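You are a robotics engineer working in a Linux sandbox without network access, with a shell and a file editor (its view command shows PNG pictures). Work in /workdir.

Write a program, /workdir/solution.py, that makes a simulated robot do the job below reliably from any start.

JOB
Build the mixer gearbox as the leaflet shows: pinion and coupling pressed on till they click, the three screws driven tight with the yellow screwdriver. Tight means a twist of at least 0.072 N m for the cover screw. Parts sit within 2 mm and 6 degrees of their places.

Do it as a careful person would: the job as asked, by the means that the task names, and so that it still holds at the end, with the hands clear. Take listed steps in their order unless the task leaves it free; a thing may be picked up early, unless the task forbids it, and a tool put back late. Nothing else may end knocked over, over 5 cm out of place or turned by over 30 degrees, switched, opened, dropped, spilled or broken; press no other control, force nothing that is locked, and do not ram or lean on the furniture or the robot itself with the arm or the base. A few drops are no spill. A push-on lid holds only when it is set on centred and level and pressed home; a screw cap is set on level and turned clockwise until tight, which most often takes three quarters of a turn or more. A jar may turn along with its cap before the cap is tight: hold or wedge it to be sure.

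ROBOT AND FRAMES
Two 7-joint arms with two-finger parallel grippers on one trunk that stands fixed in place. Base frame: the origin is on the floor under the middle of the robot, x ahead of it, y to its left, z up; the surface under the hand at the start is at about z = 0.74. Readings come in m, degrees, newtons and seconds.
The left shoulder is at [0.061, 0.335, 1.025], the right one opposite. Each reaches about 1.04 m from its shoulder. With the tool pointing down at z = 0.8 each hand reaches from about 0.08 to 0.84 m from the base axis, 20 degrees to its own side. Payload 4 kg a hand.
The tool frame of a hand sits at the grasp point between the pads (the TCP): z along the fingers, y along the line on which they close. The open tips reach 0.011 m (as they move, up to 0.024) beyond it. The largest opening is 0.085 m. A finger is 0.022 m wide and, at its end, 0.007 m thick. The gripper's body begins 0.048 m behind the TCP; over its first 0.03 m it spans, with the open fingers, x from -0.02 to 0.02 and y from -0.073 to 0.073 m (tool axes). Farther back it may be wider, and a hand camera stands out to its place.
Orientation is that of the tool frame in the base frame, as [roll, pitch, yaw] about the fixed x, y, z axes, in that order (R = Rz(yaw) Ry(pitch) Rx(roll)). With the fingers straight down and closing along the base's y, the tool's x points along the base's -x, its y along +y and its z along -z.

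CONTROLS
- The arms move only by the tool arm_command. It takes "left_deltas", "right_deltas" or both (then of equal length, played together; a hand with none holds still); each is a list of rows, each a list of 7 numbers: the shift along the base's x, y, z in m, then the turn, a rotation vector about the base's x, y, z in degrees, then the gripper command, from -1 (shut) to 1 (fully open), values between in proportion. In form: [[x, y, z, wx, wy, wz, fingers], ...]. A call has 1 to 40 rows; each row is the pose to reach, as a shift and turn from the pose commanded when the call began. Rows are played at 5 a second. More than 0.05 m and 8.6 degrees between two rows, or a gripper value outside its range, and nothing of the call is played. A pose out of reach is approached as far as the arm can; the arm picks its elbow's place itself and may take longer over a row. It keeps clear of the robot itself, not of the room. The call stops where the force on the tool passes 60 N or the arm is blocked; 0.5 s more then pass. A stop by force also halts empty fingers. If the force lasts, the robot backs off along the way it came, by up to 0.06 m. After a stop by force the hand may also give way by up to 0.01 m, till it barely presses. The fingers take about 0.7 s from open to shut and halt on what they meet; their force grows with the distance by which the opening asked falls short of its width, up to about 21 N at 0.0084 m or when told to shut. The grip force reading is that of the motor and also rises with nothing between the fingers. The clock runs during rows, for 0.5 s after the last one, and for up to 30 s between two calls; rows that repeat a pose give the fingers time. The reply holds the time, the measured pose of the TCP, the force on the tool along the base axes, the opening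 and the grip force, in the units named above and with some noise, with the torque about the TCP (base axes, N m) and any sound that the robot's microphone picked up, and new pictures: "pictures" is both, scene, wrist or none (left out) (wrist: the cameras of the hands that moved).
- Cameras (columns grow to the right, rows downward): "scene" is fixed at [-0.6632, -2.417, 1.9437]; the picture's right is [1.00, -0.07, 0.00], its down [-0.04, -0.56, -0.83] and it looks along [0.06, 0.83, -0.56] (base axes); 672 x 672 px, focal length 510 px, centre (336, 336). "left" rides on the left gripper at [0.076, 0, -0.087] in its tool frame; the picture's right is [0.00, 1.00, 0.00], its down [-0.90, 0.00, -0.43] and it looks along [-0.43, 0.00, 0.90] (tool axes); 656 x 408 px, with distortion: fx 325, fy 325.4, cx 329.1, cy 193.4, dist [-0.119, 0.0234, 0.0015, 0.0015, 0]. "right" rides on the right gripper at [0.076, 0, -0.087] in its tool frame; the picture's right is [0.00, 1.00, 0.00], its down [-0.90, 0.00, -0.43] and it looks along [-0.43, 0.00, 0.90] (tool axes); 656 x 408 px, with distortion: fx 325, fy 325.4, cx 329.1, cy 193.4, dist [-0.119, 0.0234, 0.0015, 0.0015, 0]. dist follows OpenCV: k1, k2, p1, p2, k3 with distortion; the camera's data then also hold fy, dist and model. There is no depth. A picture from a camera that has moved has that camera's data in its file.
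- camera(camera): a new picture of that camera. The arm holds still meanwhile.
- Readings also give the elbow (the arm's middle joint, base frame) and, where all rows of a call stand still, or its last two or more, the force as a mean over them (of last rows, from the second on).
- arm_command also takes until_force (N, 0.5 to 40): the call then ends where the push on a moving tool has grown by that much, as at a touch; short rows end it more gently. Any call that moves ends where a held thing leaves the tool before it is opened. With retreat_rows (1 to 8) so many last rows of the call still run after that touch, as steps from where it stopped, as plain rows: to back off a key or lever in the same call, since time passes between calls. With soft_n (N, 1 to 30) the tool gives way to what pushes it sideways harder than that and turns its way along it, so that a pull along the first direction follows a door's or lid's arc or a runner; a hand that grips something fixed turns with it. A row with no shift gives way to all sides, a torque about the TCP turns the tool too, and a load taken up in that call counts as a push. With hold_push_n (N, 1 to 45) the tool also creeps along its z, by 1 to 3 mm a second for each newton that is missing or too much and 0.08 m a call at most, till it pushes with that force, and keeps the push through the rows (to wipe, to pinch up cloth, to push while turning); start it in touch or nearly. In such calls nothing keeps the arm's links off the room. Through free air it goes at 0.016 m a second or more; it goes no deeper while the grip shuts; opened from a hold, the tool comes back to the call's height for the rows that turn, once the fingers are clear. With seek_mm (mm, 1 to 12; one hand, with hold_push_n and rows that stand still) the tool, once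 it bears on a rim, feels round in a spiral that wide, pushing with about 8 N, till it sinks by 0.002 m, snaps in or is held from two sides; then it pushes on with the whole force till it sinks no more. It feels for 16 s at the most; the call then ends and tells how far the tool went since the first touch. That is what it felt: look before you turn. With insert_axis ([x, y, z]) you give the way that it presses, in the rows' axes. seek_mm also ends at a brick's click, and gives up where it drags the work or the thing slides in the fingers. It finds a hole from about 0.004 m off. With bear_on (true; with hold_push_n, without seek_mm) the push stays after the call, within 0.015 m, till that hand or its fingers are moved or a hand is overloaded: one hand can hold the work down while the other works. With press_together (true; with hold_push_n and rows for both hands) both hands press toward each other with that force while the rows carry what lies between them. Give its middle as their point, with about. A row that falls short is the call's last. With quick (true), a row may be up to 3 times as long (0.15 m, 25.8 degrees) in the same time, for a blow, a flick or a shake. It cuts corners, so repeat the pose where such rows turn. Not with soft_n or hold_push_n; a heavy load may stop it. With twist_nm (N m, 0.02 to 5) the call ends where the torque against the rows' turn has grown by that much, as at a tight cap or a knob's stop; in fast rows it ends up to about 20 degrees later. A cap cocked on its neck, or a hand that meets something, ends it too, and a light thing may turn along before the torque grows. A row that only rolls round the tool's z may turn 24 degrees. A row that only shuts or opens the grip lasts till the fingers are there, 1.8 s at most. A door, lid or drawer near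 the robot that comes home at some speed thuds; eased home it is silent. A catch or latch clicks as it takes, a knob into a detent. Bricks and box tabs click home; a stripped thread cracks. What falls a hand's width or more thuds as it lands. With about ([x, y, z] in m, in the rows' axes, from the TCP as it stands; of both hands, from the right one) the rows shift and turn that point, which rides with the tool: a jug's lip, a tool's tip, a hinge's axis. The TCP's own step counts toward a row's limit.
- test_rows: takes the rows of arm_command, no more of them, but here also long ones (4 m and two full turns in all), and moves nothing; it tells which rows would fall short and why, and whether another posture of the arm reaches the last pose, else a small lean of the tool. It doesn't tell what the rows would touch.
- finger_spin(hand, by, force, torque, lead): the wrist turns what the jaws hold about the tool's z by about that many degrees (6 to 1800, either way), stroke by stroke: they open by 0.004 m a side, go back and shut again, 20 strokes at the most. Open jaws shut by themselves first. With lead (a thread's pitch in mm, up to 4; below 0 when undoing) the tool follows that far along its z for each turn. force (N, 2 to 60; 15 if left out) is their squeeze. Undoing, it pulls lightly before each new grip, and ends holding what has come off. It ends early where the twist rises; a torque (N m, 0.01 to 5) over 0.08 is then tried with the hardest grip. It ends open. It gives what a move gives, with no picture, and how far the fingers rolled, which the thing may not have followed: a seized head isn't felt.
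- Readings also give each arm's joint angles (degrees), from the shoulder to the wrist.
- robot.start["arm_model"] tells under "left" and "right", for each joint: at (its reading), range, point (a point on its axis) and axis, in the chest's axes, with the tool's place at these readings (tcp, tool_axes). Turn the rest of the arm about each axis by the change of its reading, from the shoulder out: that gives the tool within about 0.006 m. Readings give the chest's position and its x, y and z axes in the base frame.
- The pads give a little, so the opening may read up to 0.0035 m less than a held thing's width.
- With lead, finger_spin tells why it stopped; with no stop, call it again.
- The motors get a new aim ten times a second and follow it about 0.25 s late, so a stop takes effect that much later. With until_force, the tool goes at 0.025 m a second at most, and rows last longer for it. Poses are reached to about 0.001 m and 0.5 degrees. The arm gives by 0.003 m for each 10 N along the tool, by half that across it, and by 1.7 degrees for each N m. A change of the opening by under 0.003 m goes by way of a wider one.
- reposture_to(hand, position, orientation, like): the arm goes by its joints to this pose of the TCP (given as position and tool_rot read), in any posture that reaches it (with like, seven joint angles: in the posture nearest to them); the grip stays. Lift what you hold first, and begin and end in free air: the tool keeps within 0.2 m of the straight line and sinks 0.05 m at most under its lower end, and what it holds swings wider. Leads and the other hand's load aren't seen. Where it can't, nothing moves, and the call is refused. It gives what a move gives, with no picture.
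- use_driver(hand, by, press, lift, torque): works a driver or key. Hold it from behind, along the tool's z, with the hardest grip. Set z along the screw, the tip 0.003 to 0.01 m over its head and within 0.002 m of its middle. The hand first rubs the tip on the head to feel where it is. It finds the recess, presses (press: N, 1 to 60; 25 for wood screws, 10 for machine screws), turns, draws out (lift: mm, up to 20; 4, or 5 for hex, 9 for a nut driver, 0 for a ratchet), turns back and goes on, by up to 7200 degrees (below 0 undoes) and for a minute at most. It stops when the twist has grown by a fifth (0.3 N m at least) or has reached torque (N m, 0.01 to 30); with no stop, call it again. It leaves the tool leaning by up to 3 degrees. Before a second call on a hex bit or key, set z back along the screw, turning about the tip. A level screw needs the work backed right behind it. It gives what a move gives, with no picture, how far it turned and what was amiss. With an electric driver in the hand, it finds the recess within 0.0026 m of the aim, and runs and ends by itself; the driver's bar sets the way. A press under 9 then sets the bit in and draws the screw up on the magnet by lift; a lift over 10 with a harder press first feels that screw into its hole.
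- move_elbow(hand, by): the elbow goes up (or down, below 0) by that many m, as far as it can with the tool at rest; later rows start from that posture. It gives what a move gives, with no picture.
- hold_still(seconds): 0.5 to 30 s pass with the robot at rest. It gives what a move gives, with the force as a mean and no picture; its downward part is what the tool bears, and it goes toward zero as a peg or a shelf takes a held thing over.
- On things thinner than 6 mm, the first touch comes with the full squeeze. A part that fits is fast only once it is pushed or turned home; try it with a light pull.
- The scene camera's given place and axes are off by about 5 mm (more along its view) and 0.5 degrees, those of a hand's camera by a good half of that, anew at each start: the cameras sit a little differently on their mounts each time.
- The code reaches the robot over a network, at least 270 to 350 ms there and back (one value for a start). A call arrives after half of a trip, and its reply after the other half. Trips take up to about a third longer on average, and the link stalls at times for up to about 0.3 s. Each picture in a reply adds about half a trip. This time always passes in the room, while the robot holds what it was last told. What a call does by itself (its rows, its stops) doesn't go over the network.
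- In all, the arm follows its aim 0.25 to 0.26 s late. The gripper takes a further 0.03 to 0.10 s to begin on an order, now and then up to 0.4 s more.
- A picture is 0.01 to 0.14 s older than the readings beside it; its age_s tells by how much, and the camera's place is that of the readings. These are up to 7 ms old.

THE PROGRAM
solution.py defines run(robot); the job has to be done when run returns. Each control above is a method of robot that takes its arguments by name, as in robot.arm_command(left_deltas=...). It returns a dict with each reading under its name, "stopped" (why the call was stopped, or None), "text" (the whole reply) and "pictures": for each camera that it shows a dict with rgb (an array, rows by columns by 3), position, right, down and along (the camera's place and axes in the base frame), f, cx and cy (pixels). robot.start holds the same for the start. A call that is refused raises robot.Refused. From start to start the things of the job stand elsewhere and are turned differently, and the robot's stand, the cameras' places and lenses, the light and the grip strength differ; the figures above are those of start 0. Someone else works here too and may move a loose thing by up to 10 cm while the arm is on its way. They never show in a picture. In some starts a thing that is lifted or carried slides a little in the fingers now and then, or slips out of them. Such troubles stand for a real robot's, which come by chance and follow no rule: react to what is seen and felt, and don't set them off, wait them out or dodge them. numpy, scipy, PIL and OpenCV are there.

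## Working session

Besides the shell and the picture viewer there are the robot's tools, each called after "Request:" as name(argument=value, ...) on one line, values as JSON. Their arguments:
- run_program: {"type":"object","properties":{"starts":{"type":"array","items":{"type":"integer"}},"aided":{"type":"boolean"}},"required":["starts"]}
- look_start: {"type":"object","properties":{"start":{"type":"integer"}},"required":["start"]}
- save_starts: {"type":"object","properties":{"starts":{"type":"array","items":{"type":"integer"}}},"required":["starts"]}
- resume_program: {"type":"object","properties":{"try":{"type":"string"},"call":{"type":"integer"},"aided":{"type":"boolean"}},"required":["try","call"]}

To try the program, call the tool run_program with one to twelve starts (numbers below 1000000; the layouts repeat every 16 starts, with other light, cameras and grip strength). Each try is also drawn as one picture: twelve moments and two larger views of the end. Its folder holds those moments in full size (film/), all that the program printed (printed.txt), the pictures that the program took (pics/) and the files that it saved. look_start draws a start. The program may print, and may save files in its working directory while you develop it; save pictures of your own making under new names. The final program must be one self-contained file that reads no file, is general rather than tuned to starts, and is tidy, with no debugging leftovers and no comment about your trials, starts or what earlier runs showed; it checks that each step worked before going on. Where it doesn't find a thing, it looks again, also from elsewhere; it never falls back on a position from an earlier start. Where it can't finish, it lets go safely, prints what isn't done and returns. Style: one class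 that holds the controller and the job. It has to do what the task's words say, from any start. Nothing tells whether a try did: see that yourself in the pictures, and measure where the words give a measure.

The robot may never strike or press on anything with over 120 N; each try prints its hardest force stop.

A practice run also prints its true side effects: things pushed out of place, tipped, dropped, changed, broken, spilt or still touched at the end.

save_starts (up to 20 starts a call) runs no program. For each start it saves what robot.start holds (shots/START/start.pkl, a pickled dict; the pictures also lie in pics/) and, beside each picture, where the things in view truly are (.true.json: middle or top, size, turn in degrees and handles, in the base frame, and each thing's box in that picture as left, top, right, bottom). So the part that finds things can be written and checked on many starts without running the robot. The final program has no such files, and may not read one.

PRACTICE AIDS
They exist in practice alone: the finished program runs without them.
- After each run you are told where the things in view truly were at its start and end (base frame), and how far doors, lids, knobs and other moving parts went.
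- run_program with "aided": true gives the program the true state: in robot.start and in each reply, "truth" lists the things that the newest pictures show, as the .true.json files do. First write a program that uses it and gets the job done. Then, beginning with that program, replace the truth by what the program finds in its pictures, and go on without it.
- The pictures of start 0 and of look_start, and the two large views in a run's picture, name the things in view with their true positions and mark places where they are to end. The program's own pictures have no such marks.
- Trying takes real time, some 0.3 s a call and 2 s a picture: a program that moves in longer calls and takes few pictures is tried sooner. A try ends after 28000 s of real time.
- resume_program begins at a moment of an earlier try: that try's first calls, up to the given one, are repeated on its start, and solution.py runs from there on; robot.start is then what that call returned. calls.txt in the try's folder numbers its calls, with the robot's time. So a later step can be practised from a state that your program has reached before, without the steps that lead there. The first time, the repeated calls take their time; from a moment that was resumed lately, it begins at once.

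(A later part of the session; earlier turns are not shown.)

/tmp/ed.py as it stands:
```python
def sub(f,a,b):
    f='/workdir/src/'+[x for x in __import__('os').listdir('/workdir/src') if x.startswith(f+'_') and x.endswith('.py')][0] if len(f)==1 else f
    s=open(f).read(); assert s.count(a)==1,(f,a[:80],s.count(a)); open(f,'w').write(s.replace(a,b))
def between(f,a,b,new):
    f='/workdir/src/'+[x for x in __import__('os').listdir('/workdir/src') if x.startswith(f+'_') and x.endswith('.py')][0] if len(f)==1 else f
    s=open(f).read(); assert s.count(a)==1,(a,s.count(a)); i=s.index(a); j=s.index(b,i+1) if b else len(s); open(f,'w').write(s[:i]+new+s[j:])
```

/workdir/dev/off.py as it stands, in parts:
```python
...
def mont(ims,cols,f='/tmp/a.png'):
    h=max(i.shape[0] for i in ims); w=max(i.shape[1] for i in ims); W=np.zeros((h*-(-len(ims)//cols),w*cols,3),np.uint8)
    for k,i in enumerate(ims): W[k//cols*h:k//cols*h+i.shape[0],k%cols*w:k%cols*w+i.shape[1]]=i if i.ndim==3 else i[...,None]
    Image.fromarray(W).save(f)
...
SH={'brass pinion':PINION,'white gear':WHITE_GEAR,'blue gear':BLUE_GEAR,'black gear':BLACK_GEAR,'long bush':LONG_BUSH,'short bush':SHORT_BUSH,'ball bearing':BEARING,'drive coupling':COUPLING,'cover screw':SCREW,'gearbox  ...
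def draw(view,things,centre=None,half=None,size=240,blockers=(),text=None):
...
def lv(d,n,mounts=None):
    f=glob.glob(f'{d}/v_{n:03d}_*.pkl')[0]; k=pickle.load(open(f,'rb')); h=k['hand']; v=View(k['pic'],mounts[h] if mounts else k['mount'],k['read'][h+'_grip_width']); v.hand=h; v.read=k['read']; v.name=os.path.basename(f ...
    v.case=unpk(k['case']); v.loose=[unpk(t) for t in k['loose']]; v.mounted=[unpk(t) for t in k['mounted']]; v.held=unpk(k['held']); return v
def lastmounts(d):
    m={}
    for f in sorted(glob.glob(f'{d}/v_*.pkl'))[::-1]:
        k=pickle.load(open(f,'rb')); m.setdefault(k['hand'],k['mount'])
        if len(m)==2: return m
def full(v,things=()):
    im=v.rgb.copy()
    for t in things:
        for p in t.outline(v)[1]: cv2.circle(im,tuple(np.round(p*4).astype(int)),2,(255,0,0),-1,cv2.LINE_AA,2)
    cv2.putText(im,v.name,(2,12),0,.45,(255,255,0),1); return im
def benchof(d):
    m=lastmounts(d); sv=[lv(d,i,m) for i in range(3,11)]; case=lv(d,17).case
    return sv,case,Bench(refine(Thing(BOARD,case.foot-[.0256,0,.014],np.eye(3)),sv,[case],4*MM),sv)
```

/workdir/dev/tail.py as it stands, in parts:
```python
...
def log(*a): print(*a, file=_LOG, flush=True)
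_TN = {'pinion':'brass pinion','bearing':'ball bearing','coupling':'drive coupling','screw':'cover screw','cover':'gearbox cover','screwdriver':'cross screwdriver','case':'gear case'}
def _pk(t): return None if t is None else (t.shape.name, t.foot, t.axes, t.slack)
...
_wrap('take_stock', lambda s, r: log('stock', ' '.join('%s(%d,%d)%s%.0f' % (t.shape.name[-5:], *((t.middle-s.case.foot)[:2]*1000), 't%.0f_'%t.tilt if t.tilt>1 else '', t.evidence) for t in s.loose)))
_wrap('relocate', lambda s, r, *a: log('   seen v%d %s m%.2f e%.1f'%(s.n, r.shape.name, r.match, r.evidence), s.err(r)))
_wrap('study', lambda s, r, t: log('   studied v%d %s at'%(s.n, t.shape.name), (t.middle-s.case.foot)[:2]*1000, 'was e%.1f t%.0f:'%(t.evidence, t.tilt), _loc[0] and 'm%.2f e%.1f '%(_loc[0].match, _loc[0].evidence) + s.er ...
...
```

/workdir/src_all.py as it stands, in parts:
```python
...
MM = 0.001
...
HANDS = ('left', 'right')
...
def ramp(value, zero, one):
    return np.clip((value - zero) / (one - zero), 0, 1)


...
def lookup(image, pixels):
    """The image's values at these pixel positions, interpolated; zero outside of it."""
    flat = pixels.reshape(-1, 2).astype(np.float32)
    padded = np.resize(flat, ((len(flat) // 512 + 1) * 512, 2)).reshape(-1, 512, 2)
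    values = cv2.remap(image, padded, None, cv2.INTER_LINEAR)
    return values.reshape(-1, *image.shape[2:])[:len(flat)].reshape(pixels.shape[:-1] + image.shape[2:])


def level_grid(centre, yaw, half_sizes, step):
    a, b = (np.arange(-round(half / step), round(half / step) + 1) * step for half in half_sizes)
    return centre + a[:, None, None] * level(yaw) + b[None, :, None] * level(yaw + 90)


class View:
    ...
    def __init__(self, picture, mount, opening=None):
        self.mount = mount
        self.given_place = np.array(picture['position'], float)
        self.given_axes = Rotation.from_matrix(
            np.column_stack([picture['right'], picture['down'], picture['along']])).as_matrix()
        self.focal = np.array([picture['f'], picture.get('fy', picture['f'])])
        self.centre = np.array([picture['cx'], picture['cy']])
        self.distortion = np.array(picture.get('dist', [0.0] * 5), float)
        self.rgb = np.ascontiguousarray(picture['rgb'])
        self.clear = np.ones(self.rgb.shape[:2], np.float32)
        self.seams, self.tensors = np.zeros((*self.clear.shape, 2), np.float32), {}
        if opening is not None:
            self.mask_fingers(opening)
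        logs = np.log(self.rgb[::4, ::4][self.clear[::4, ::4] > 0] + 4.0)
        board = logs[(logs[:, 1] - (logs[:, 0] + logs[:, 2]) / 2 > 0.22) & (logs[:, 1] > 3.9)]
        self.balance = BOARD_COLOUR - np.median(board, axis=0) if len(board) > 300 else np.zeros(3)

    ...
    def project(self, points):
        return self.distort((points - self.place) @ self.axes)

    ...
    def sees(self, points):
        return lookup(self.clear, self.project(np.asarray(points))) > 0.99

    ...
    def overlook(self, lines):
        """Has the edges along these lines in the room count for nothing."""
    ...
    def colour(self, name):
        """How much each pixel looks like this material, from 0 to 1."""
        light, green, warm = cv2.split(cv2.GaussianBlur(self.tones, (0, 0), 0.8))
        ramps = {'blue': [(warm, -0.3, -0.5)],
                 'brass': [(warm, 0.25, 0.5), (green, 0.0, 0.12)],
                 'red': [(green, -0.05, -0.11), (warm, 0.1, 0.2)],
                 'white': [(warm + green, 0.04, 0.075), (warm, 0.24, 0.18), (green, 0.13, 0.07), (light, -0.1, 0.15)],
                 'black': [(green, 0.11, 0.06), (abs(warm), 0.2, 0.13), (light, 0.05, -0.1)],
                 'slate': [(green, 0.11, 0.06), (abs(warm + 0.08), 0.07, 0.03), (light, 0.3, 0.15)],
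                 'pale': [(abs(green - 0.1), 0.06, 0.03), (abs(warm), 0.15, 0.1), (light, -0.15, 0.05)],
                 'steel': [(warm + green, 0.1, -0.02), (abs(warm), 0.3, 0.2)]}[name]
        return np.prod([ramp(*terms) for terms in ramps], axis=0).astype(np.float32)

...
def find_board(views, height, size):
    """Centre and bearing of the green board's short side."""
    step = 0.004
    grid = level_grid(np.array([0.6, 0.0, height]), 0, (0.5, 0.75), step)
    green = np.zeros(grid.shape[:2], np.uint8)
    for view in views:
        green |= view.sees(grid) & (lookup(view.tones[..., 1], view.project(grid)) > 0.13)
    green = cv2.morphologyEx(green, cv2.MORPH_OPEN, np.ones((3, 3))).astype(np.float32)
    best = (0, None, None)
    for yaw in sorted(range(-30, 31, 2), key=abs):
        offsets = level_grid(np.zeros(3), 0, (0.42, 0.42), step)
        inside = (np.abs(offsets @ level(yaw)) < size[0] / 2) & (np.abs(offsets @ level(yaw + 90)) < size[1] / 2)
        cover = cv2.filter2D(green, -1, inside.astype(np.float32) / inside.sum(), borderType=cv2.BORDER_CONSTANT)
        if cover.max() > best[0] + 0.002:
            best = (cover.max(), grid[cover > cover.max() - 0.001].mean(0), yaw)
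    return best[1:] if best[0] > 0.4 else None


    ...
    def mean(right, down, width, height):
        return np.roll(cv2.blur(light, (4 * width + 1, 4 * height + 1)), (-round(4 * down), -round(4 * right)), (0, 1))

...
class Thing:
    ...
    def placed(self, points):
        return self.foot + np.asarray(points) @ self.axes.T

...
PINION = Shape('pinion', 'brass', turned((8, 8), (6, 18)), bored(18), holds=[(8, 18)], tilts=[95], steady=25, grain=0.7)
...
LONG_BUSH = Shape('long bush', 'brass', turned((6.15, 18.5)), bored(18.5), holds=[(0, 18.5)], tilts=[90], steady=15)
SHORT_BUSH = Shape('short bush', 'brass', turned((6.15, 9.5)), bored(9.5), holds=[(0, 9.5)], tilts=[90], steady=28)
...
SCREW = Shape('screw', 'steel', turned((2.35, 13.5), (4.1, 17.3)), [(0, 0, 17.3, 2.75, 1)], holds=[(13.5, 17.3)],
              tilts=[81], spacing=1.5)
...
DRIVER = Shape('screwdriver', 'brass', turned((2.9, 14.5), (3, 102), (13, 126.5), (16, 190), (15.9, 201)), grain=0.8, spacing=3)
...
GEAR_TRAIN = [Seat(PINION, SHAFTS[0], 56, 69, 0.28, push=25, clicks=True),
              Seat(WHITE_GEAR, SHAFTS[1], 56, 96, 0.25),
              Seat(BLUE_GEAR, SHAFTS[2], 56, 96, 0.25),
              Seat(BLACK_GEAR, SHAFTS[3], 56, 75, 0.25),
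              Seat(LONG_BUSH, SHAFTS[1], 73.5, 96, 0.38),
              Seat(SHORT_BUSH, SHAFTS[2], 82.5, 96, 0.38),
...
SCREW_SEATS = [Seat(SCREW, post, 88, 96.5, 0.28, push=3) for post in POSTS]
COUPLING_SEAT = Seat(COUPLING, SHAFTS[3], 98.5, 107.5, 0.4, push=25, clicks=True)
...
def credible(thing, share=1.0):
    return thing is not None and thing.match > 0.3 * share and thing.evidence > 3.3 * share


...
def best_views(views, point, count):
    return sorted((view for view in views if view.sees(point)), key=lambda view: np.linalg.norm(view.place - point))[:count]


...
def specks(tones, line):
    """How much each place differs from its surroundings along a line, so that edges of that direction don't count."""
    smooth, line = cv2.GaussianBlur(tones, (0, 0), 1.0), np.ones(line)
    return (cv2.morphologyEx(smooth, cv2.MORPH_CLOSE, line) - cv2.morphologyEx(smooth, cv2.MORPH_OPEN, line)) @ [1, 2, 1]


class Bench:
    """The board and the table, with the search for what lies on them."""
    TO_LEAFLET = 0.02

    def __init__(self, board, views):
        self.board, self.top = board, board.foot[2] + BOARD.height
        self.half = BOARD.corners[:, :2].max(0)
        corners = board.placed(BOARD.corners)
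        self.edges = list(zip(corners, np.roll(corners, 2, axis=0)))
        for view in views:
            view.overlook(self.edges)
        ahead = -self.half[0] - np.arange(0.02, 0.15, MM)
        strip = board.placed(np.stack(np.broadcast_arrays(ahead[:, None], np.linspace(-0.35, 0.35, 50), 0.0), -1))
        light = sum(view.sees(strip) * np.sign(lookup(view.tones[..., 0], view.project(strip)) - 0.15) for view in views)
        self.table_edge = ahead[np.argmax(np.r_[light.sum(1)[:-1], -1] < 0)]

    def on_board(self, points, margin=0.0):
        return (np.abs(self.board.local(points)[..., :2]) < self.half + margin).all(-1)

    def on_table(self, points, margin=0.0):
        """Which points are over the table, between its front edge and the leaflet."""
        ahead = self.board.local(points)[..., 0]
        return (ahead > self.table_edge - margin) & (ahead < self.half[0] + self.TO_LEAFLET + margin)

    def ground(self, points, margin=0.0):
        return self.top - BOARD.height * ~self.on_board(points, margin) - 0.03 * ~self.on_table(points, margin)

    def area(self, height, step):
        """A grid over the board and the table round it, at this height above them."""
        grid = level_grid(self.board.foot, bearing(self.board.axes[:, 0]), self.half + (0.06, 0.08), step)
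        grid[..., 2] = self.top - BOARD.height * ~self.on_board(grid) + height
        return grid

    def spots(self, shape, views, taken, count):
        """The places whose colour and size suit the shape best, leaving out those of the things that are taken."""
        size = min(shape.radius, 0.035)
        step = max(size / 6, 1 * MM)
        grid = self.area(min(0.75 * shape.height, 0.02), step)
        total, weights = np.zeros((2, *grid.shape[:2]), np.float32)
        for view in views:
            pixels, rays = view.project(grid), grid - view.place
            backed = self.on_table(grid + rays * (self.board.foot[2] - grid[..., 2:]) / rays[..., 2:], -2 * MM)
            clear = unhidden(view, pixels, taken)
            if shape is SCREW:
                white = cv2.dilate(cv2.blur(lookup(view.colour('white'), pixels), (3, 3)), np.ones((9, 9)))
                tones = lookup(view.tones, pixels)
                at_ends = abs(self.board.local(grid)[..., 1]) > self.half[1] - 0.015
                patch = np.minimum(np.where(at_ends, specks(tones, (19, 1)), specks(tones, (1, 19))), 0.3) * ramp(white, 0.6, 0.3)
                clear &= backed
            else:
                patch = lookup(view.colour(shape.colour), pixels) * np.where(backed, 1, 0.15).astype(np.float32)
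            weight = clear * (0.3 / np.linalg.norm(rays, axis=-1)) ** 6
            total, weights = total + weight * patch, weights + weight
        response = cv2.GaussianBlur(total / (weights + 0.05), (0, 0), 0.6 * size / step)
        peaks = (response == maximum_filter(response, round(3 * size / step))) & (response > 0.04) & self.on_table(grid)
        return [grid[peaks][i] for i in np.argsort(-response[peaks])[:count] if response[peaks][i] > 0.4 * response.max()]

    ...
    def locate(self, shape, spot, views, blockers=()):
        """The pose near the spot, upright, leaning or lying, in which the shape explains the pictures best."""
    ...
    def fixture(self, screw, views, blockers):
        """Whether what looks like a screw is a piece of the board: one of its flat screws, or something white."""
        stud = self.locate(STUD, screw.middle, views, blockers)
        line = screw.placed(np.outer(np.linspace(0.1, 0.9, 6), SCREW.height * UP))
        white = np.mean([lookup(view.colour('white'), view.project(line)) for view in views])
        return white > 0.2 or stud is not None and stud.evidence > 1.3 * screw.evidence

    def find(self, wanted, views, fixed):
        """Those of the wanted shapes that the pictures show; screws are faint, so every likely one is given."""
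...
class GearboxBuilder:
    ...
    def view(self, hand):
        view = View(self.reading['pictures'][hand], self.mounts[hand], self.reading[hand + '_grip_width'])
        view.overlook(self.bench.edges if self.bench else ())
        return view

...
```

```bash
cd /workdir; cat > dev/col.py <<'E'
exec(open('/workdir/dev/off.py').read())
np.set_printoptions(precision=2,suppress=True,linewidth=200)
for d in sorted(glob.glob('/workdir/runs/02[2-5]_start*')):
    try: sv,case,B=benchof(d)
    except Exception as e: print(d,'skip',repr(e)[:50]); continue
    T={}
    for v in sv:
        for t in v.read.get('truth',[]): T[(t['name'],tuple(np.round(t['centre'],2)))]=t
    plate=case.placed(np.array([(x,y,54) for x in np.arange(-60,61,5) for y in (-30,-20,20,30)])*MM)
    tab=B.area(0,.01); tab=tab[~B.on_board(tab,.02)&B.on_table(tab,-.01)]
    s=d[-11:]
    for h in HANDS:
        vs=[v for v in sv if v.hand==h]
        def tone(P): 
            a=np.vstack([lookup(v.tones,v.project(P))[v.sees(P)] for v in vs]); return np.median(a,0) if len(a)>5 else np.zeros(3)*np.nan
        s+=' | %s plate %s table %s'%(h[0],tone(plate),tone(tab))
    r=[]
    for t in T.values():
        sh=SH.get(t['name'])
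        if sh in (None,SCREW): continue
        g=level_grid(np.array(t['centre'])+[0,0,sh.height/4],0,(sh.radius*.7,)*2,sh.radius/8); bv=best_views(sv,np.array(t['centre']),3)
        r.append('%s %.2f'%(sh.name[:3]+sh.name[-4:-2],np.mean([lookup(v.colour(sh.colour),v.project(g)).mean() for v in bv])))
    print(s); print('      ',' '.join(sorted(r)),flush=True)
E
python dev/col.py 2>&1 | tail -90
```

```text
/022_start0 | l plate [ 0.43 -0.01 -0.  ] table [0.44 0.   0.01] | r plate [ 0.35 -0.01  0.01] table [0.43 0.   0.01]
       beari 0.44 blage 0.83 bluge 0.98 couli 0.79 covov 0.47 lonbu 0.99 pinni 0.98 shobu 0.99 whige 0.90
/022_start1 | l plate [ 0.49 -0.01 -0.01] table [ 0.48 -0.01  0.01] | r plate [ 0.36 -0.02 -0.  ] table [ 0.51 -0.    0.  ]
       beari 0.38 blage 0.81 bluge 0.95 couli 0.63 covov 0.51 lonbu 0.99 pinni 0.99 shobu 0.94 whige 0.87
022_start13 | l plate [ 0.41 -0.01  0.  ] table [ 0.47 -0.    0.02] | r plate [ 0.39 -0.01  0.01] table [ 0.49 -0.    0.01]
       beari 0.33 blage 0.68 bluge 0.78 couli 0.63 covov 0.53 lonbu 0.69 pinni 0.76 shobu 0.55 whige 0.80
022_start14 | l plate [ 0.44 -0.01 -0.  ] table [ 0.47 -0.    0.02] | r plate [ 0.37 -0.02  0.01] table [ 0.51 -0.    0.01]
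       beari 0.34 blage 0.78 bluge 0.96 couli 0.79 covov 0.52 lonbu 1.00 pinni 0.99 shobu 1.00 whige 0.91
/022_start2 | l plate [ 0.47 -0.   -0.02] table [0.45 0.01 0.01] | r plate [ 0.35 -0.01 -0.01] table [ 0.5   0.01 -0.  ]
       beari 0.33 blage 0.79 bluge 0.97 couli 0.71 covov 0.54 lonbu 0.99 pinni 0.99 shobu 1.00 whige 0.81
/022_start3 | l plate [ 0.49  0.   -0.02] table [0.46 0.01 0.01] | r plate [ 0.43 -0.01  0.01] table [0.48 0.   0.01]
       beari 0.38 blage 0.80 bluge 0.96 couli 0.57 covov 0.52 lonbu 0.99 pinni 0.98 shobu 0.96 whige 0.77
/022_start5 | l plate [ 0.46 -0.01 -0.01] table [ 0.45 -0.    0.01] | r plate [ 0.36 -0.02  0.  ] table [ 0.5  0.  -0. ]
       beari 0.40 blage 0.83 bluge 0.96 couli 0.84 covov 0.53 lonbu 0.99 pinni 0.99 shobu 0.99 whige 0.65
/022_start7 | l plate [ 0.47 -0.02 -0.01] table [ 0.51 -0.01  0.01] | r plate [ 0.39 -0.02 -0.02] table [ 0.56 -0.   -0.  ]
       beari 0.43 blage 0.76 bluge 0.95 couli 0.72 covov 0.52 lonbu 0.99 pinni 0.98 shobu 1.00 whige 0.90
023_start10 | l plate [ 0.48 -0.01 -0.01] table [ 0.43 -0.    0.  ] | r plate [ 0.37 -0.01 -0.  ] table [ 0.48 -0.    0.01]
       beari 0.39 blage 0.80 bluge 0.97 couli 0.71 covov 0.52 lonbu 0.99 pinni 0.98 shobu 0.96 whige 0.85
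023_start12 | l plate [ 0.45 -0.01 -0.01] table [ 0.45 -0.01  0.01] | r plate [ 0.38 -0.02 -0.  ] table [ 0.49 -0.    0.01]
       beari 0.36 blage 0.73 bluge 0.97 couli 0.63 covov 0.49 lonbu 0.98 pinni 0.79 shobu 0.85 whige 0.92
023_start14 | l plate [ 0.45 -0.02  0.  ] table [ 0.47 -0.01  0.02] | r plate [ 0.37 -0.02  0.01] table [ 0.5  -0.    0.01]
       beari 0.35 blage 0.78 bluge 0.97 couli 0.79 covov 0.52 lonbu 1.00 pinni 0.99 shobu 0.99 whige 0.91
/023_start4 | l plate [ 0.49 -0.01 -0.  ] table [0.36 0.   0.01] | r plate [ 0.37 -0.02  0.01] table [0.44 0.   0.02]
       beari 0.48 blage 0.81 bluge 0.97 couli 0.87 covov 0.52 lonbu 0.75 pinni 0.99 shobu 0.99 whige 0.89
/023_start6 | l plate [ 0.44 -0.01 -0.  ] table [0.42 0.   0.01] | r plate [ 0.37 -0.01  0.01] table [0.49 0.   0.01]
       beari 0.39 blage 0.73 bluge 0.95 couli 0.76 covov 0.48 lonbu 0.95 pinni 0.96 shobu 0.99 whige 0.91
/023_start7 | l plate [ 0.47 -0.02 -0.01] table [ 0.51 -0.01  0.01] | r plate [ 0.39 -0.02 -0.02] table [ 0.56 -0.   -0.  ]
       beari 0.43 blage 0.75 bluge 0.95 couli 0.73 covov 0.52 lonbu 0.99 pinni 0.98 shobu 1.00 whige 0.89
/023_start8 | l plate [ 0.43 -0.01 -0.01] table [0.41 0.   0.01] | r plate [ 0.42 -0.02  0.  ] table [ 0.46 -0.    0.01]
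       beari 0.42 blage 0.80 bluge 0.96 couli 0.70 covov 0.46 lonbu 0.99 pinni 0.98 shobu 1.00 whige 0.59
/023_start9 | l plate [ 0.42 -0.01 -0.01] table [ 0.46 -0.    0.01] | r plate [ 0.37 -0.01  0.01] table [0.48 0.   0.01]
       beari 0.40 blage 0.77 bluge 0.96 couli 0.71 covov 0.43 lonbu 0.99 pinni 0.95 shobu 0.94 whige 0.67
/024_start0 | l plate [ 0.44 -0.   -0.  ] table [ 0.44 -0.    0.01] | r plate [ 0.35 -0.01  0.01] table [0.43 0.   0.01]
       beari 0.44 blage 0.82 bluge 0.98 couli 0.78 covov 0.47 lonbu 0.99 pinni 0.98 shobu 0.99 whige 0.90
/024_start1 | l plate [ 0.48 -0.01 -0.01] table [ 0.48 -0.    0.01] | r plate [ 0.36 -0.02 -0.01] table [ 0.51 -0.   -0.  ]
       beari 0.37 blage 0.81 bluge 0.98 couli 0.64 covov 0.51 lonbu 0.99 pinni 0.99 shobu 0.95 whige 0.88
024_start10 | l plate [ 0.48 -0.   -0.02] table [0.43 0.   0.  ] | r plate [ 0.36 -0.01 -0.  ] table [ 0.48 -0.    0.01]
       beari 0.38 blage 0.81 bluge 0.97 couli 0.71 covov 0.52 lonbu 0.99 pinni 0.97 shobu 0.96 whige 0.85
024_start11 | l plate [ 0.38  0.01 -0.01] table [0.41 0.01 0.01] | r plate [0.37 0.   0.  ] table [0.41 0.01 0.01]
       beari 0.39 blage 0.68 bluge 0.97 couli 0.62 covov 0.52 lonbu 0.77 pinni 0.68 shobu 0.75 whige 0.76
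024_start12 | l plate [ 0.45 -0.01 -0.01] table [ 0.45 -0.01  0.01] | r plate [ 0.38 -0.02 -0.  ] table [ 0.49 -0.    0.01]
       beari 0.36 blage 0.72 bluge 0.97 couli 0.63 covov 0.49 lonbu 0.98 pinni 0.80 shobu 0.85 whige 0.93
024_start14 | l plate [ 0.44 -0.01 -0.01] table [ 0.47 -0.    0.02] | r plate [ 0.37 -0.02  0.01] table [ 0.51 -0.    0.01]
       beari 0.34 blage 0.78 bluge 0.97 couli 0.79 covov 0.52 lonbu 1.00 pinni 0.99 shobu 1.00 whige 0.91
024_start15 | l plate [ 0.49  0.   -0.  ] table [0.42 0.01 0.02] | r plate [ 0.34 -0.    0.01] table [0.53 0.01 0.04]
       beari 0.39 blage 0.77 bluge 0.95 couli 0.61 covov 0.52 lonbu 0.98 pinni 0.96 shobu 0.99 whige 0.87
/024_start2 | l plate [ 0.46 -0.   -0.02] table [0.45 0.01 0.01] | r plate [ 0.35 -0.01 -0.01] table [ 0.5   0.01 -0.  ]
       beari 0.33 blage 0.79 bluge 0.97 couli 0.72 covov 0.54 lonbu 0.99 pinni 0.99 shobu 1.00 whige 0.80
/024_start4 | l plate [ 0.48 -0.01 -0.  ] table [0.36 0.   0.02] | r plate [ 0.37 -0.01  0.01] table [0.44 0.   0.02]
       beari 0.48 blage 0.82 bluge 0.96 couli 0.86 covov 0.52 lonbu 0.74 pinni 0.98 shobu 0.99 whige 0.88
/024_start7 | l plate [ 0.47 -0.01 -0.02] table [ 0.51 -0.    0.  ] | r plate [ 0.39 -0.01 -0.01] table [ 0.56 -0.    0.  ]
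       beari 0.43 blage 0.75 bluge 0.95 couli 0.71 covov 0.52 lonbu 0.99 pinni 0.98 shobu 1.00 whige 0.90
/024_start8 | l plate [ 0.43 -0.01 -0.01] table [0.41 0.   0.01] | r plate [ 0.42 -0.02  0.  ] table [ 0.46 -0.    0.01]
       beari 0.42 blage 0.80 bluge 0.96 couli 0.67 covov 0.46 lonbu 0.99 pinni 0.98 shobu 1.00 whige 0.59
/024_start9 | l plate [ 0.44 -0.01 -0.01] table [0.46 0.   0.01] | r plate [ 0.37 -0.01  0.  ] table [0.48 0.   0.  ]
       beari 0.41 blage 0.77 bluge 0.96 couli 0.72 covov 0.51 lonbu 0.99 pinni 0.94 shobu 0.93 whige 0.65
025_start17 | l plate [ 0.48 -0.01 -0.01] table [0.47 0.   0.02] | r plate [ 0.42 -0.01  0.02] table [0.45 0.   0.02]
       beari 0.40 blage 0.79 bluge 0.86 couli 0.56 covov 0.51 lonbu 1.00 pinni 0.97 shobu 0.94 whige 0.85
025_start19 | l plate [0.44 0.01 0.  ] table [0.48 0.02 0.03] | r plate [ 0.36 -0.    0.02] table [0.49 0.01 0.05]
       beari 0.34 blage 0.81 bluge 0.95 couli 0.56 covov 0.54 lonbu 0.99 pinni 0.96 shobu 0.99 whige 0.89
025_start20 | l plate [ 0.45 -0.01 -0.01] table [ 0.45 -0.    0.02] | r plate [ 0.38 -0.02  0.01] table [0.46 0.   0.01]
       beari 0.49 blage 0.81 bluge 0.96 couli 0.88 covov 0.51 lonbu 0.71 pinni 0.99 shobu 0.99 whige 0.91
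025_start21 | l plate [ 0.46 -0.01 -0.01] table [0.46 0.   0.01] | r plate [ 0.34 -0.02 -0.  ] table [ 0.61 -0.    0.01]
       beari 0.42 blage 0.83 bluge 0.96 couli 0.88 covov 0.53 lonbu 0.99 pinni 0.99 shobu 0.99 whige 0.62
025_start22 | l plate [0.44 0.01 0.03] table [0.4  0.01 0.06] | r plate [0.39 0.   0.03] table [0.44 0.01 0.05]
       beari 0.40 blage 0.69 bluge 0.86 couli 0.67 covov 0.47 lonbu 0.96 pinni 0.79 shobu 0.99 whige 0.87
025_start24 | l plate [ 0.45 -0.01  0.01] table [0.43 0.   0.03] | r plate [ 0.37 -0.01  0.02] table [ 0.49 -0.    0.03]
       beari 0.41 blage 0.76 bluge 0.93 couli 0.68 covov 0.45 lonbu 0.99 pinni 0.98 shobu 1.00 whige 0.67
025_start25 | l plate [0.4  0.   0.01] table [0.44 0.01 0.02] | r plate [ 0.35 -0.    0.01] table [0.43 0.02 0.03]
       beari 0.37 blage 0.77 bluge 0.96 couli 0.69 covov 0.50 lonbu 0.99 pinni 0.94 shobu 0.76 whige 0.66
025_start26 | l plate [ 0.4  -0.01 -0.  ] table [0.49 0.   0.02] | r plate [ 0.38 -0.01  0.02] table [0.47 0.01 0.02]
       beari 0.36 blage 0.72 bluge 0.97 couli 0.68 covov 0.51 lonbu 0.99 pinni 0.98 shobu 0.95 whige 0.89
025_start27 | l plate [ 0.43 -0.   -0.  ] table [0.47 0.01 0.01] | r plate [ 0.37 -0.01  0.  ] table [0.48 0.   0.01]
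       beari 0.36 blage 0.67 bluge 0.98 couli 0.64 covov 0.53 lonbu 0.99 pinni 0.94 shobu 0.87 whige 0.92
025_start28 | l plate [0.4  0.02 0.  ] table [0.43 0.02 0.02] | r plate [0.37 0.   0.01] table [0.43 0.01 0.02]
       beari 0.32 blage 0.76 bluge 0.93 couli 0.61 covov 0.51 lonbu 0.74 pinni 0.92 shobu 0.96 whige 0.92
025_start29 | l plate [0.43 0.01 0.01] table [0.43 0.02 0.02] | r plate [0.38 0.   0.02] table [0.51 0.01 0.03]
       beari 0.40 blage 0.79 bluge 0.87 couli 0.66 covov 0.54 lonbu 0.98 pinni 0.96 shobu 0.91 whige 0.83
025_start31 | l plate [ 0.41 -0.    0.01] table [0.48 0.   0.03] | r plate [ 0.34 -0.01  0.02] table [0.54 0.   0.03]
       beari 0.35 blage 0.78 bluge 0.95 couli 0.62 covov 0.51 lonbu 1.00 pinni 0.96 shobu 1.00 whige 0.82
```

```bash
cd /workdir; cp -r src /tmp/src_025; python - <<'E'
exec(open('/tmp/ed.py').read())
sub('b',"""        self.seams, self.tensors = np.zeros((*self.clear.shape, 2), np.float32), {}
""","""        self.seams, self.tensors = np.zeros((*self.clear.shape, 2), np.float32), {}
        self.tint = np.zeros(3, np.float32)  # the tones of grey things, once they are known
""")
sub('b',"cv2.split(cv2.GaussianBlur(self.tones, (0, 0), 0.8))","cv2.split(cv2.GaussianBlur(self.tones - self.tint, (0, 0), 0.8))")
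sub('e',"""        for view in views:
            view.overlook(self.edges)
        ahead =""","""        ahead =""")
sub('e',"""        self.table_edge = ahead[np.argmax(np.r_[light.sum(1)[:-1], -1] < 0)]
""","""        self.table_edge = ahead[np.argmax(np.r_[light.sum(1)[:-1], -1] < 0)]
        table = self.area(0, 0.01)
        table = table[self.on_table(table, -0.01) & ~self.on_board(table, 0.02)]
        tones = np.vstack([lookup(view.tones, view.project(table))[view.sees(table)] for view in views])
        self.tint = (np.median(tones, axis=0) - self.TABLE_TONES) * np.float32([0, 1, 1])
        for view in views:
            self.adopt(view)

    def adopt(self, view):
        \"\"\"Tells a view what is known of the bench.\"\"\"
        view.overlook(self.edges)
        view.tint = self.tint
""")
sub('e',"""    TO_LEAFLET = 0.02
""","""    TO_LEAFLET = 0.02
    TABLE_TONES = np.float32([0.45, 0, 0.01])
""")
sub('e',"""                patch = np.minimum(np.where(at_ends, specks(tones, (19, 1)), specks(tones, (1, 19))), 0.3) * ramp(white, 0.6, 0.3)
                clear &= backed
""","""                patch = np.minimum(np.where(at_ends, specks(tones, (19, 1)), specks(tones, (1, 19))), 0.3)
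                clear = clear * backed * ramp(white, 0.6, 0.3)
""")
sub('e',"white = np.mean([lookup(view.colour('white'), view.project(line)) for view in views])","white = np.median([lookup(view.colour('white'), view.project(line)).mean() for view in views])")
sub('g',"""        view.overlook(self.bench.edges if self.bench else ())
""","""        if self.bench:
            self.bench.adopt(view)
""")
E
cat > dev/reg.py <<'E'
exec(open('/workdir/dev/off.py').read())
import time
cv2.setNumThreads(1)
WANT=[s.shape for s in GEAR_TRAIN+SCREW_SEATS+[COUPLING_SEAT]]+[DRIVER]
SH['cross screwdriver']=DRIVER
only=os.environ.get('ONLY')
for d in sys.argv[1:]:
    sv,case,B=benchof(d); t0=time.time()
    T={}
    for v in sv:
        for t in v.read.get('truth',[]):
            if t['name'] in SH: T[(t['name'],tuple(np.round(t['centre'],2)))]=t
    if only:
        k=lv(d,17); base=[t for t in k.loose if t.shape is not SCREW]; F=B.find([SCREW],sv,[case]+base); T={a:t for a,t in T.items() if SH[t['name']] is SCREW}
    else: F=B.find(WANT,sv,[case])
    s=d[-11:]+' %.0fs'%(time.time()-t0); used=set()
    for t in T.values():
        c=[f for f in F if f.shape is SH[t['name']] and np.linalg.norm((f.middle-t['centre'])[:2])<.007]
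        if not c: s+=' MISSING %s %s'%(t['name'],t['centre'])
        else:
            used.add(id(c[0]))
            if c[0].shape is SCREW or not credible(c[0],1.2): s+=' %s m%.2f e%.1f'%(c[0].shape.name,c[0].match,c[0].evidence)
    for f in F:
        if id(f) not in used: s+=' FALSE %s %s m%.2f e%.1f'%(f.shape.name,(f.middle*1000).round(),f.match,f.evidence)
    print(s,flush=True)
E
(OMP_NUM_THREADS=1 python dev/reg.py runs/025_start* > /tmp/r1.txt 2>&1 &) ; sleep 5; (OMP_NUM_THREADS=1 python dev/reg.py runs/024_start* runs/022_start{13,3,5} runs/023_start6 > /tmp/r2.txt 2>&1 &) ; sleep 240; cat /tmp/r1.txt /tmp/r2.txt
```

```text
025_start17 59s screw m0.44 e6.0 screw m0.50 e6.9 screw m0.41 e5.4
025_start19 67s screw m0.43 e5.5 screw m0.41 e5.2 screw m0.43 e5.8
025_start20 55s screw m0.50 e7.0 screw m0.47 e5.3 screw m0.44 e5.7
025_start21 49s screw m0.48 e6.3 screw m0.48 e6.3 screw m0.47 e6.4 FALSE screw [ 652. -184.  758.] m0.31 e3.2
/024_start0 62s screw m0.48 e6.3 screw m0.41 e5.2 screw m0.45 e6.0
/024_start1 57s screw m0.51 e7.2 screw m0.47 e6.3 screw m0.46 e6.2
024_start10 55s screw m0.49 e6.7 screw m0.42 e5.1 screw m0.53 e7.5
024_start11 44s screw m0.41 e5.0 screw m0.50 e6.7 screw m0.46 e6.2 FALSE screw [ 706. -235.  758.] m0.27 e2.6
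```

```bash
cd /workdir; sed -n 138,156p runs/025_start28/calls.txt | cut -c1-330; grep "#140\|#146\|#154" runs/025_start28/log.txt | cut -c1-200; cat /tmp/r1.txt /tmp/r2.txt
```

```text
138 373.1 s arm_command
139 374.6 s arm_command
140 377.5 s arm_command
141 379.3 s arm_command
142 381.1 s arm_command
143 382.6 s arm_command
144 384.0 s arm_command
145 385.5 s arm_command
146 403.1 s arm_command
147 405.1 s arm_command
148 406.6 s arm_command
149 408.1 s arm_command
150 409.5 s arm_command
151 411.0 s arm_command
152 412.4 s arm_command
153 413.7 s arm_command
154 416.1 s arm_command
155 417.9 s arm_command
156 419.5 s arm_command
     #140 t378 arm_command l {'hold_push_n': 8, 'seek_mm': 3} [640.2 -88.2 849.6] F [0.8, -1.0, 0.0] T [-0.17, -0.02, -0.02] w51.2 q [ 12  69 -56  47  36  67  45] stopped in row 5 (left hand): it sank
     #146 t403 arm_command l {'hold_push_n': 8, 'seek_mm': 4} [641.1 -86.2 855.6] F [-2.3, 0.1, 1.2] T [-0.24, 0.05, -0.04] w51.2 q [ 14  68 -52  44  35  70  46]  ['the left tool went since the first 
     #154 t416 arm_command l {'hold_push_n': 8, 'seek_mm': 5} [639.3 -87.9 858.5] F [-0.5, 0.3, -0.2] T [0.0, 0.01, 0.04] w51.2 q [ 14  67 -51  47  34  68  43] stopped in row 5 (left hand): it sank an
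025_start17 59s screw m0.44 e6.0 screw m0.50 e6.9 screw m0.41 e5.4
025_start19 67s screw m0.43 e5.5 screw m0.41 e5.2 screw m0.43 e5.8
025_start20 55s screw m0.50 e7.0 screw m0.47 e5.3 screw m0.44 e5.7
025_start21 49s screw m0.48 e6.3 screw m0.48 e6.3 screw m0.47 e6.4 FALSE screw [ 652. -184.  758.] m0.31 e3.2
025_start22 51s screw m0.35 e3.9 screw m0.47 e6.3 screw m0.49 e6.1
/024_start0 62s screw m0.48 e6.3 screw m0.41 e5.2 screw m0.45 e6.0
/024_start1 57s screw m0.51 e7.2 screw m0.47 e6.3 screw m0.46 e6.2
024_start10 55s screw m0.49 e6.7 screw m0.42 e5.1 screw m0.53 e7.5
024_start11 44s screw m0.41 e5.0 screw m0.50 e6.7 screw m0.46 e6.2 FALSE screw [ 706. -235.  758.] m0.27 e2.6
024_start12 40s short bush m0.31 e3.9 MISSING brass pinion [0.438, 0.024, 0.747] screw m0.24 e2.4 coupling m0.34 e6.0 screwdriver m0.32 e9.1 screw m0.30 e3.4 screw m0.38 e4.8 FALSE screw [438.  23. 744.] m0.27 e2.5
024_start14 50s screw m0.47 e6.2 screw m0.47 e6.3 screw m0.39 e4.6
```

```bash
cd /workdir; W=250 /tmp/L 024 12 | head -12; W=250 /tmp/L 023 12 | head -5; cat > /tmp/v12.py <<'E'
exec(open('/workdir/dev/off.py').read())
d='/workdir/runs/024_start12'
sv,case,B=benchof(d); print(B.table_edge,B.tint,lastmounts(d))
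p=np.array([.438,.024,.747]); print([(s*1000).round() for s in B.spots(PINION,sv,[case],6)])
bv=best_views(sv,p,3)
for sh in (PINION,LONG_BUSH,SHORT_BUSH):
    f=B.locate(sh,p,bv,[case]); print(sh.name,f and (f.middle,f.tilt,f.match,f.evidence))
f=B.locate(PINION,p,bv,[case])
mont([full(v) for v in bv[:2]]+[np.hstack([draw(v,f,size=218) for v in bv])],2)
E
python /tmp/v12.py
```

```text
case [640.2 -49.9 754.3] err [0.2 0.1 0.3] tilt 0/0 24
stock cover(68,-300)t5_28 river(-130,-266)t86_13 gear(-102,323)14 gear(25,338)11 gear(15,146)17 aring(-87,199)18 inion(-201,74)t88_4 bush(-72,243)6 bush(-17,-146)6 pling(-159,12)12 screw(79,-47)5 screw(114,45)5 screw(-203,-6)5
 studied v19 pinion at [-201.6 74.2] was e3.7 t88: m0.47 e9.1 err [ 0.9 -0. 1.1] tilt 96/95 
 seen v20 pinion m0.42 e5.0 err [-0.2 0.3 1.1] tilt 96/95
 grasp l44/-10 w 9.1/11.9 open 26 held [-19.8 -0. 26.5] plan [-20.5 -0. 23.3] q [ 5 44 -68 98 54 69 88]
 ?? refused reposture_to was refused: it found no way there; nothing moved [ 76 60 14 55 -131 -92 63] [-12 25 -31 82 13 77 -19]
 #45 t158 reposture_to l {} [ 613. 146. 1097.6] F [0.0, 0.5, -0.1] w9.1 q [ 43 43 0 56 -130 -96 68] []
 #46 t161 reposture_to l {} [ 602.1 398.3 1142.9] F [1.1, 0.9, -0.1] w9.1 q [ 12 29 -8 66 -132 -91 64] []
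 #47 t163 reposture_to l {} [ 474.3 590.1 1236.7] F [0.1, 0.4, -0.9] w9.1 q [ -20 15 -19 71 -131 -91 64] []
 #48 t166 reposture_to l {} [ 634.7 628.3 1396.4] F [0.4, 0.0, -0.8] w9.1 q [ -18 14 -16 71 -104 -56 47] []
 #49 t169 reposture_to l {} [ 746.9 503.3 1507.8] F [-0.1, -0.4, -0.1] w9.1 q [-18 14 -16 71 -74 -22 29] []
 ?? refused reposture_to was refused: it found no way there; nothing moved [-18 14 -16 71 -74 -22 29] [-20 14 -20 72 -45 10 14]
case [640.3 -49.7 754.3] err [0.3 0.3 0.3] tilt 0/0 26
stock cover(68,-300)t5_28 river(-130,-266)t86_14 gear(-102,322)14 gear(25,338)11 gear(16,146)17 aring(-87,198)18 inion(-200,74)t96_5 bush(-72,242)6 bush(-17,-146)7 pling(-159,12)12 screw(79,-47)5 screw(114,45)5 screw(-203,-6)5
 studied v19 pinion at [-200.7 74.1] was e5.1 t96: m0.49 e9.5 err [0.9 0.1 1. ] tilt 96/95 
 seen v20 pinion m0.43 e5.1 err [-0.4 0.3 1. ] tilt 96/95
 grasp l44/-10 w 9.5/11.8 open 26 held [-19.3 0. 26.5] plan [-20.5 0. 23.2] q [ 5 44 -68 98 54 69 88]
-0.203 [ 0.     -0.0037 -0.0014] {'left': array([ 0.0031, -0.0023, -0.0008, -0.004 , -0.0025, -0.0014]), 'right': array([0., 0., 0., 0., 0., 0.])}
[array([ 512., -301.,  768.]), array([ 512., -219.,  768.]), array([441.,  23., 754.]), array([567., 193., 768.]), array([ 625., -194.,  768.])]
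pinion (array([0.4389, 0.0246, 0.7485]), np.float64(88.25918338557511), np.float64(0.24688040594390517), np.float64(2.5011081194685794))
long bush (array([0.4388, 0.0236, 0.7471]), np.float64(93.80280565187856), np.float64(0.27869872338324286), np.float64(2.5568588792425544))
short bush (array([0.4393, 0.0211, 0.7468]), np.float64(85.71013218161103), np.float64(0.2674245425531107), np.float64(2.665078006815859))
```

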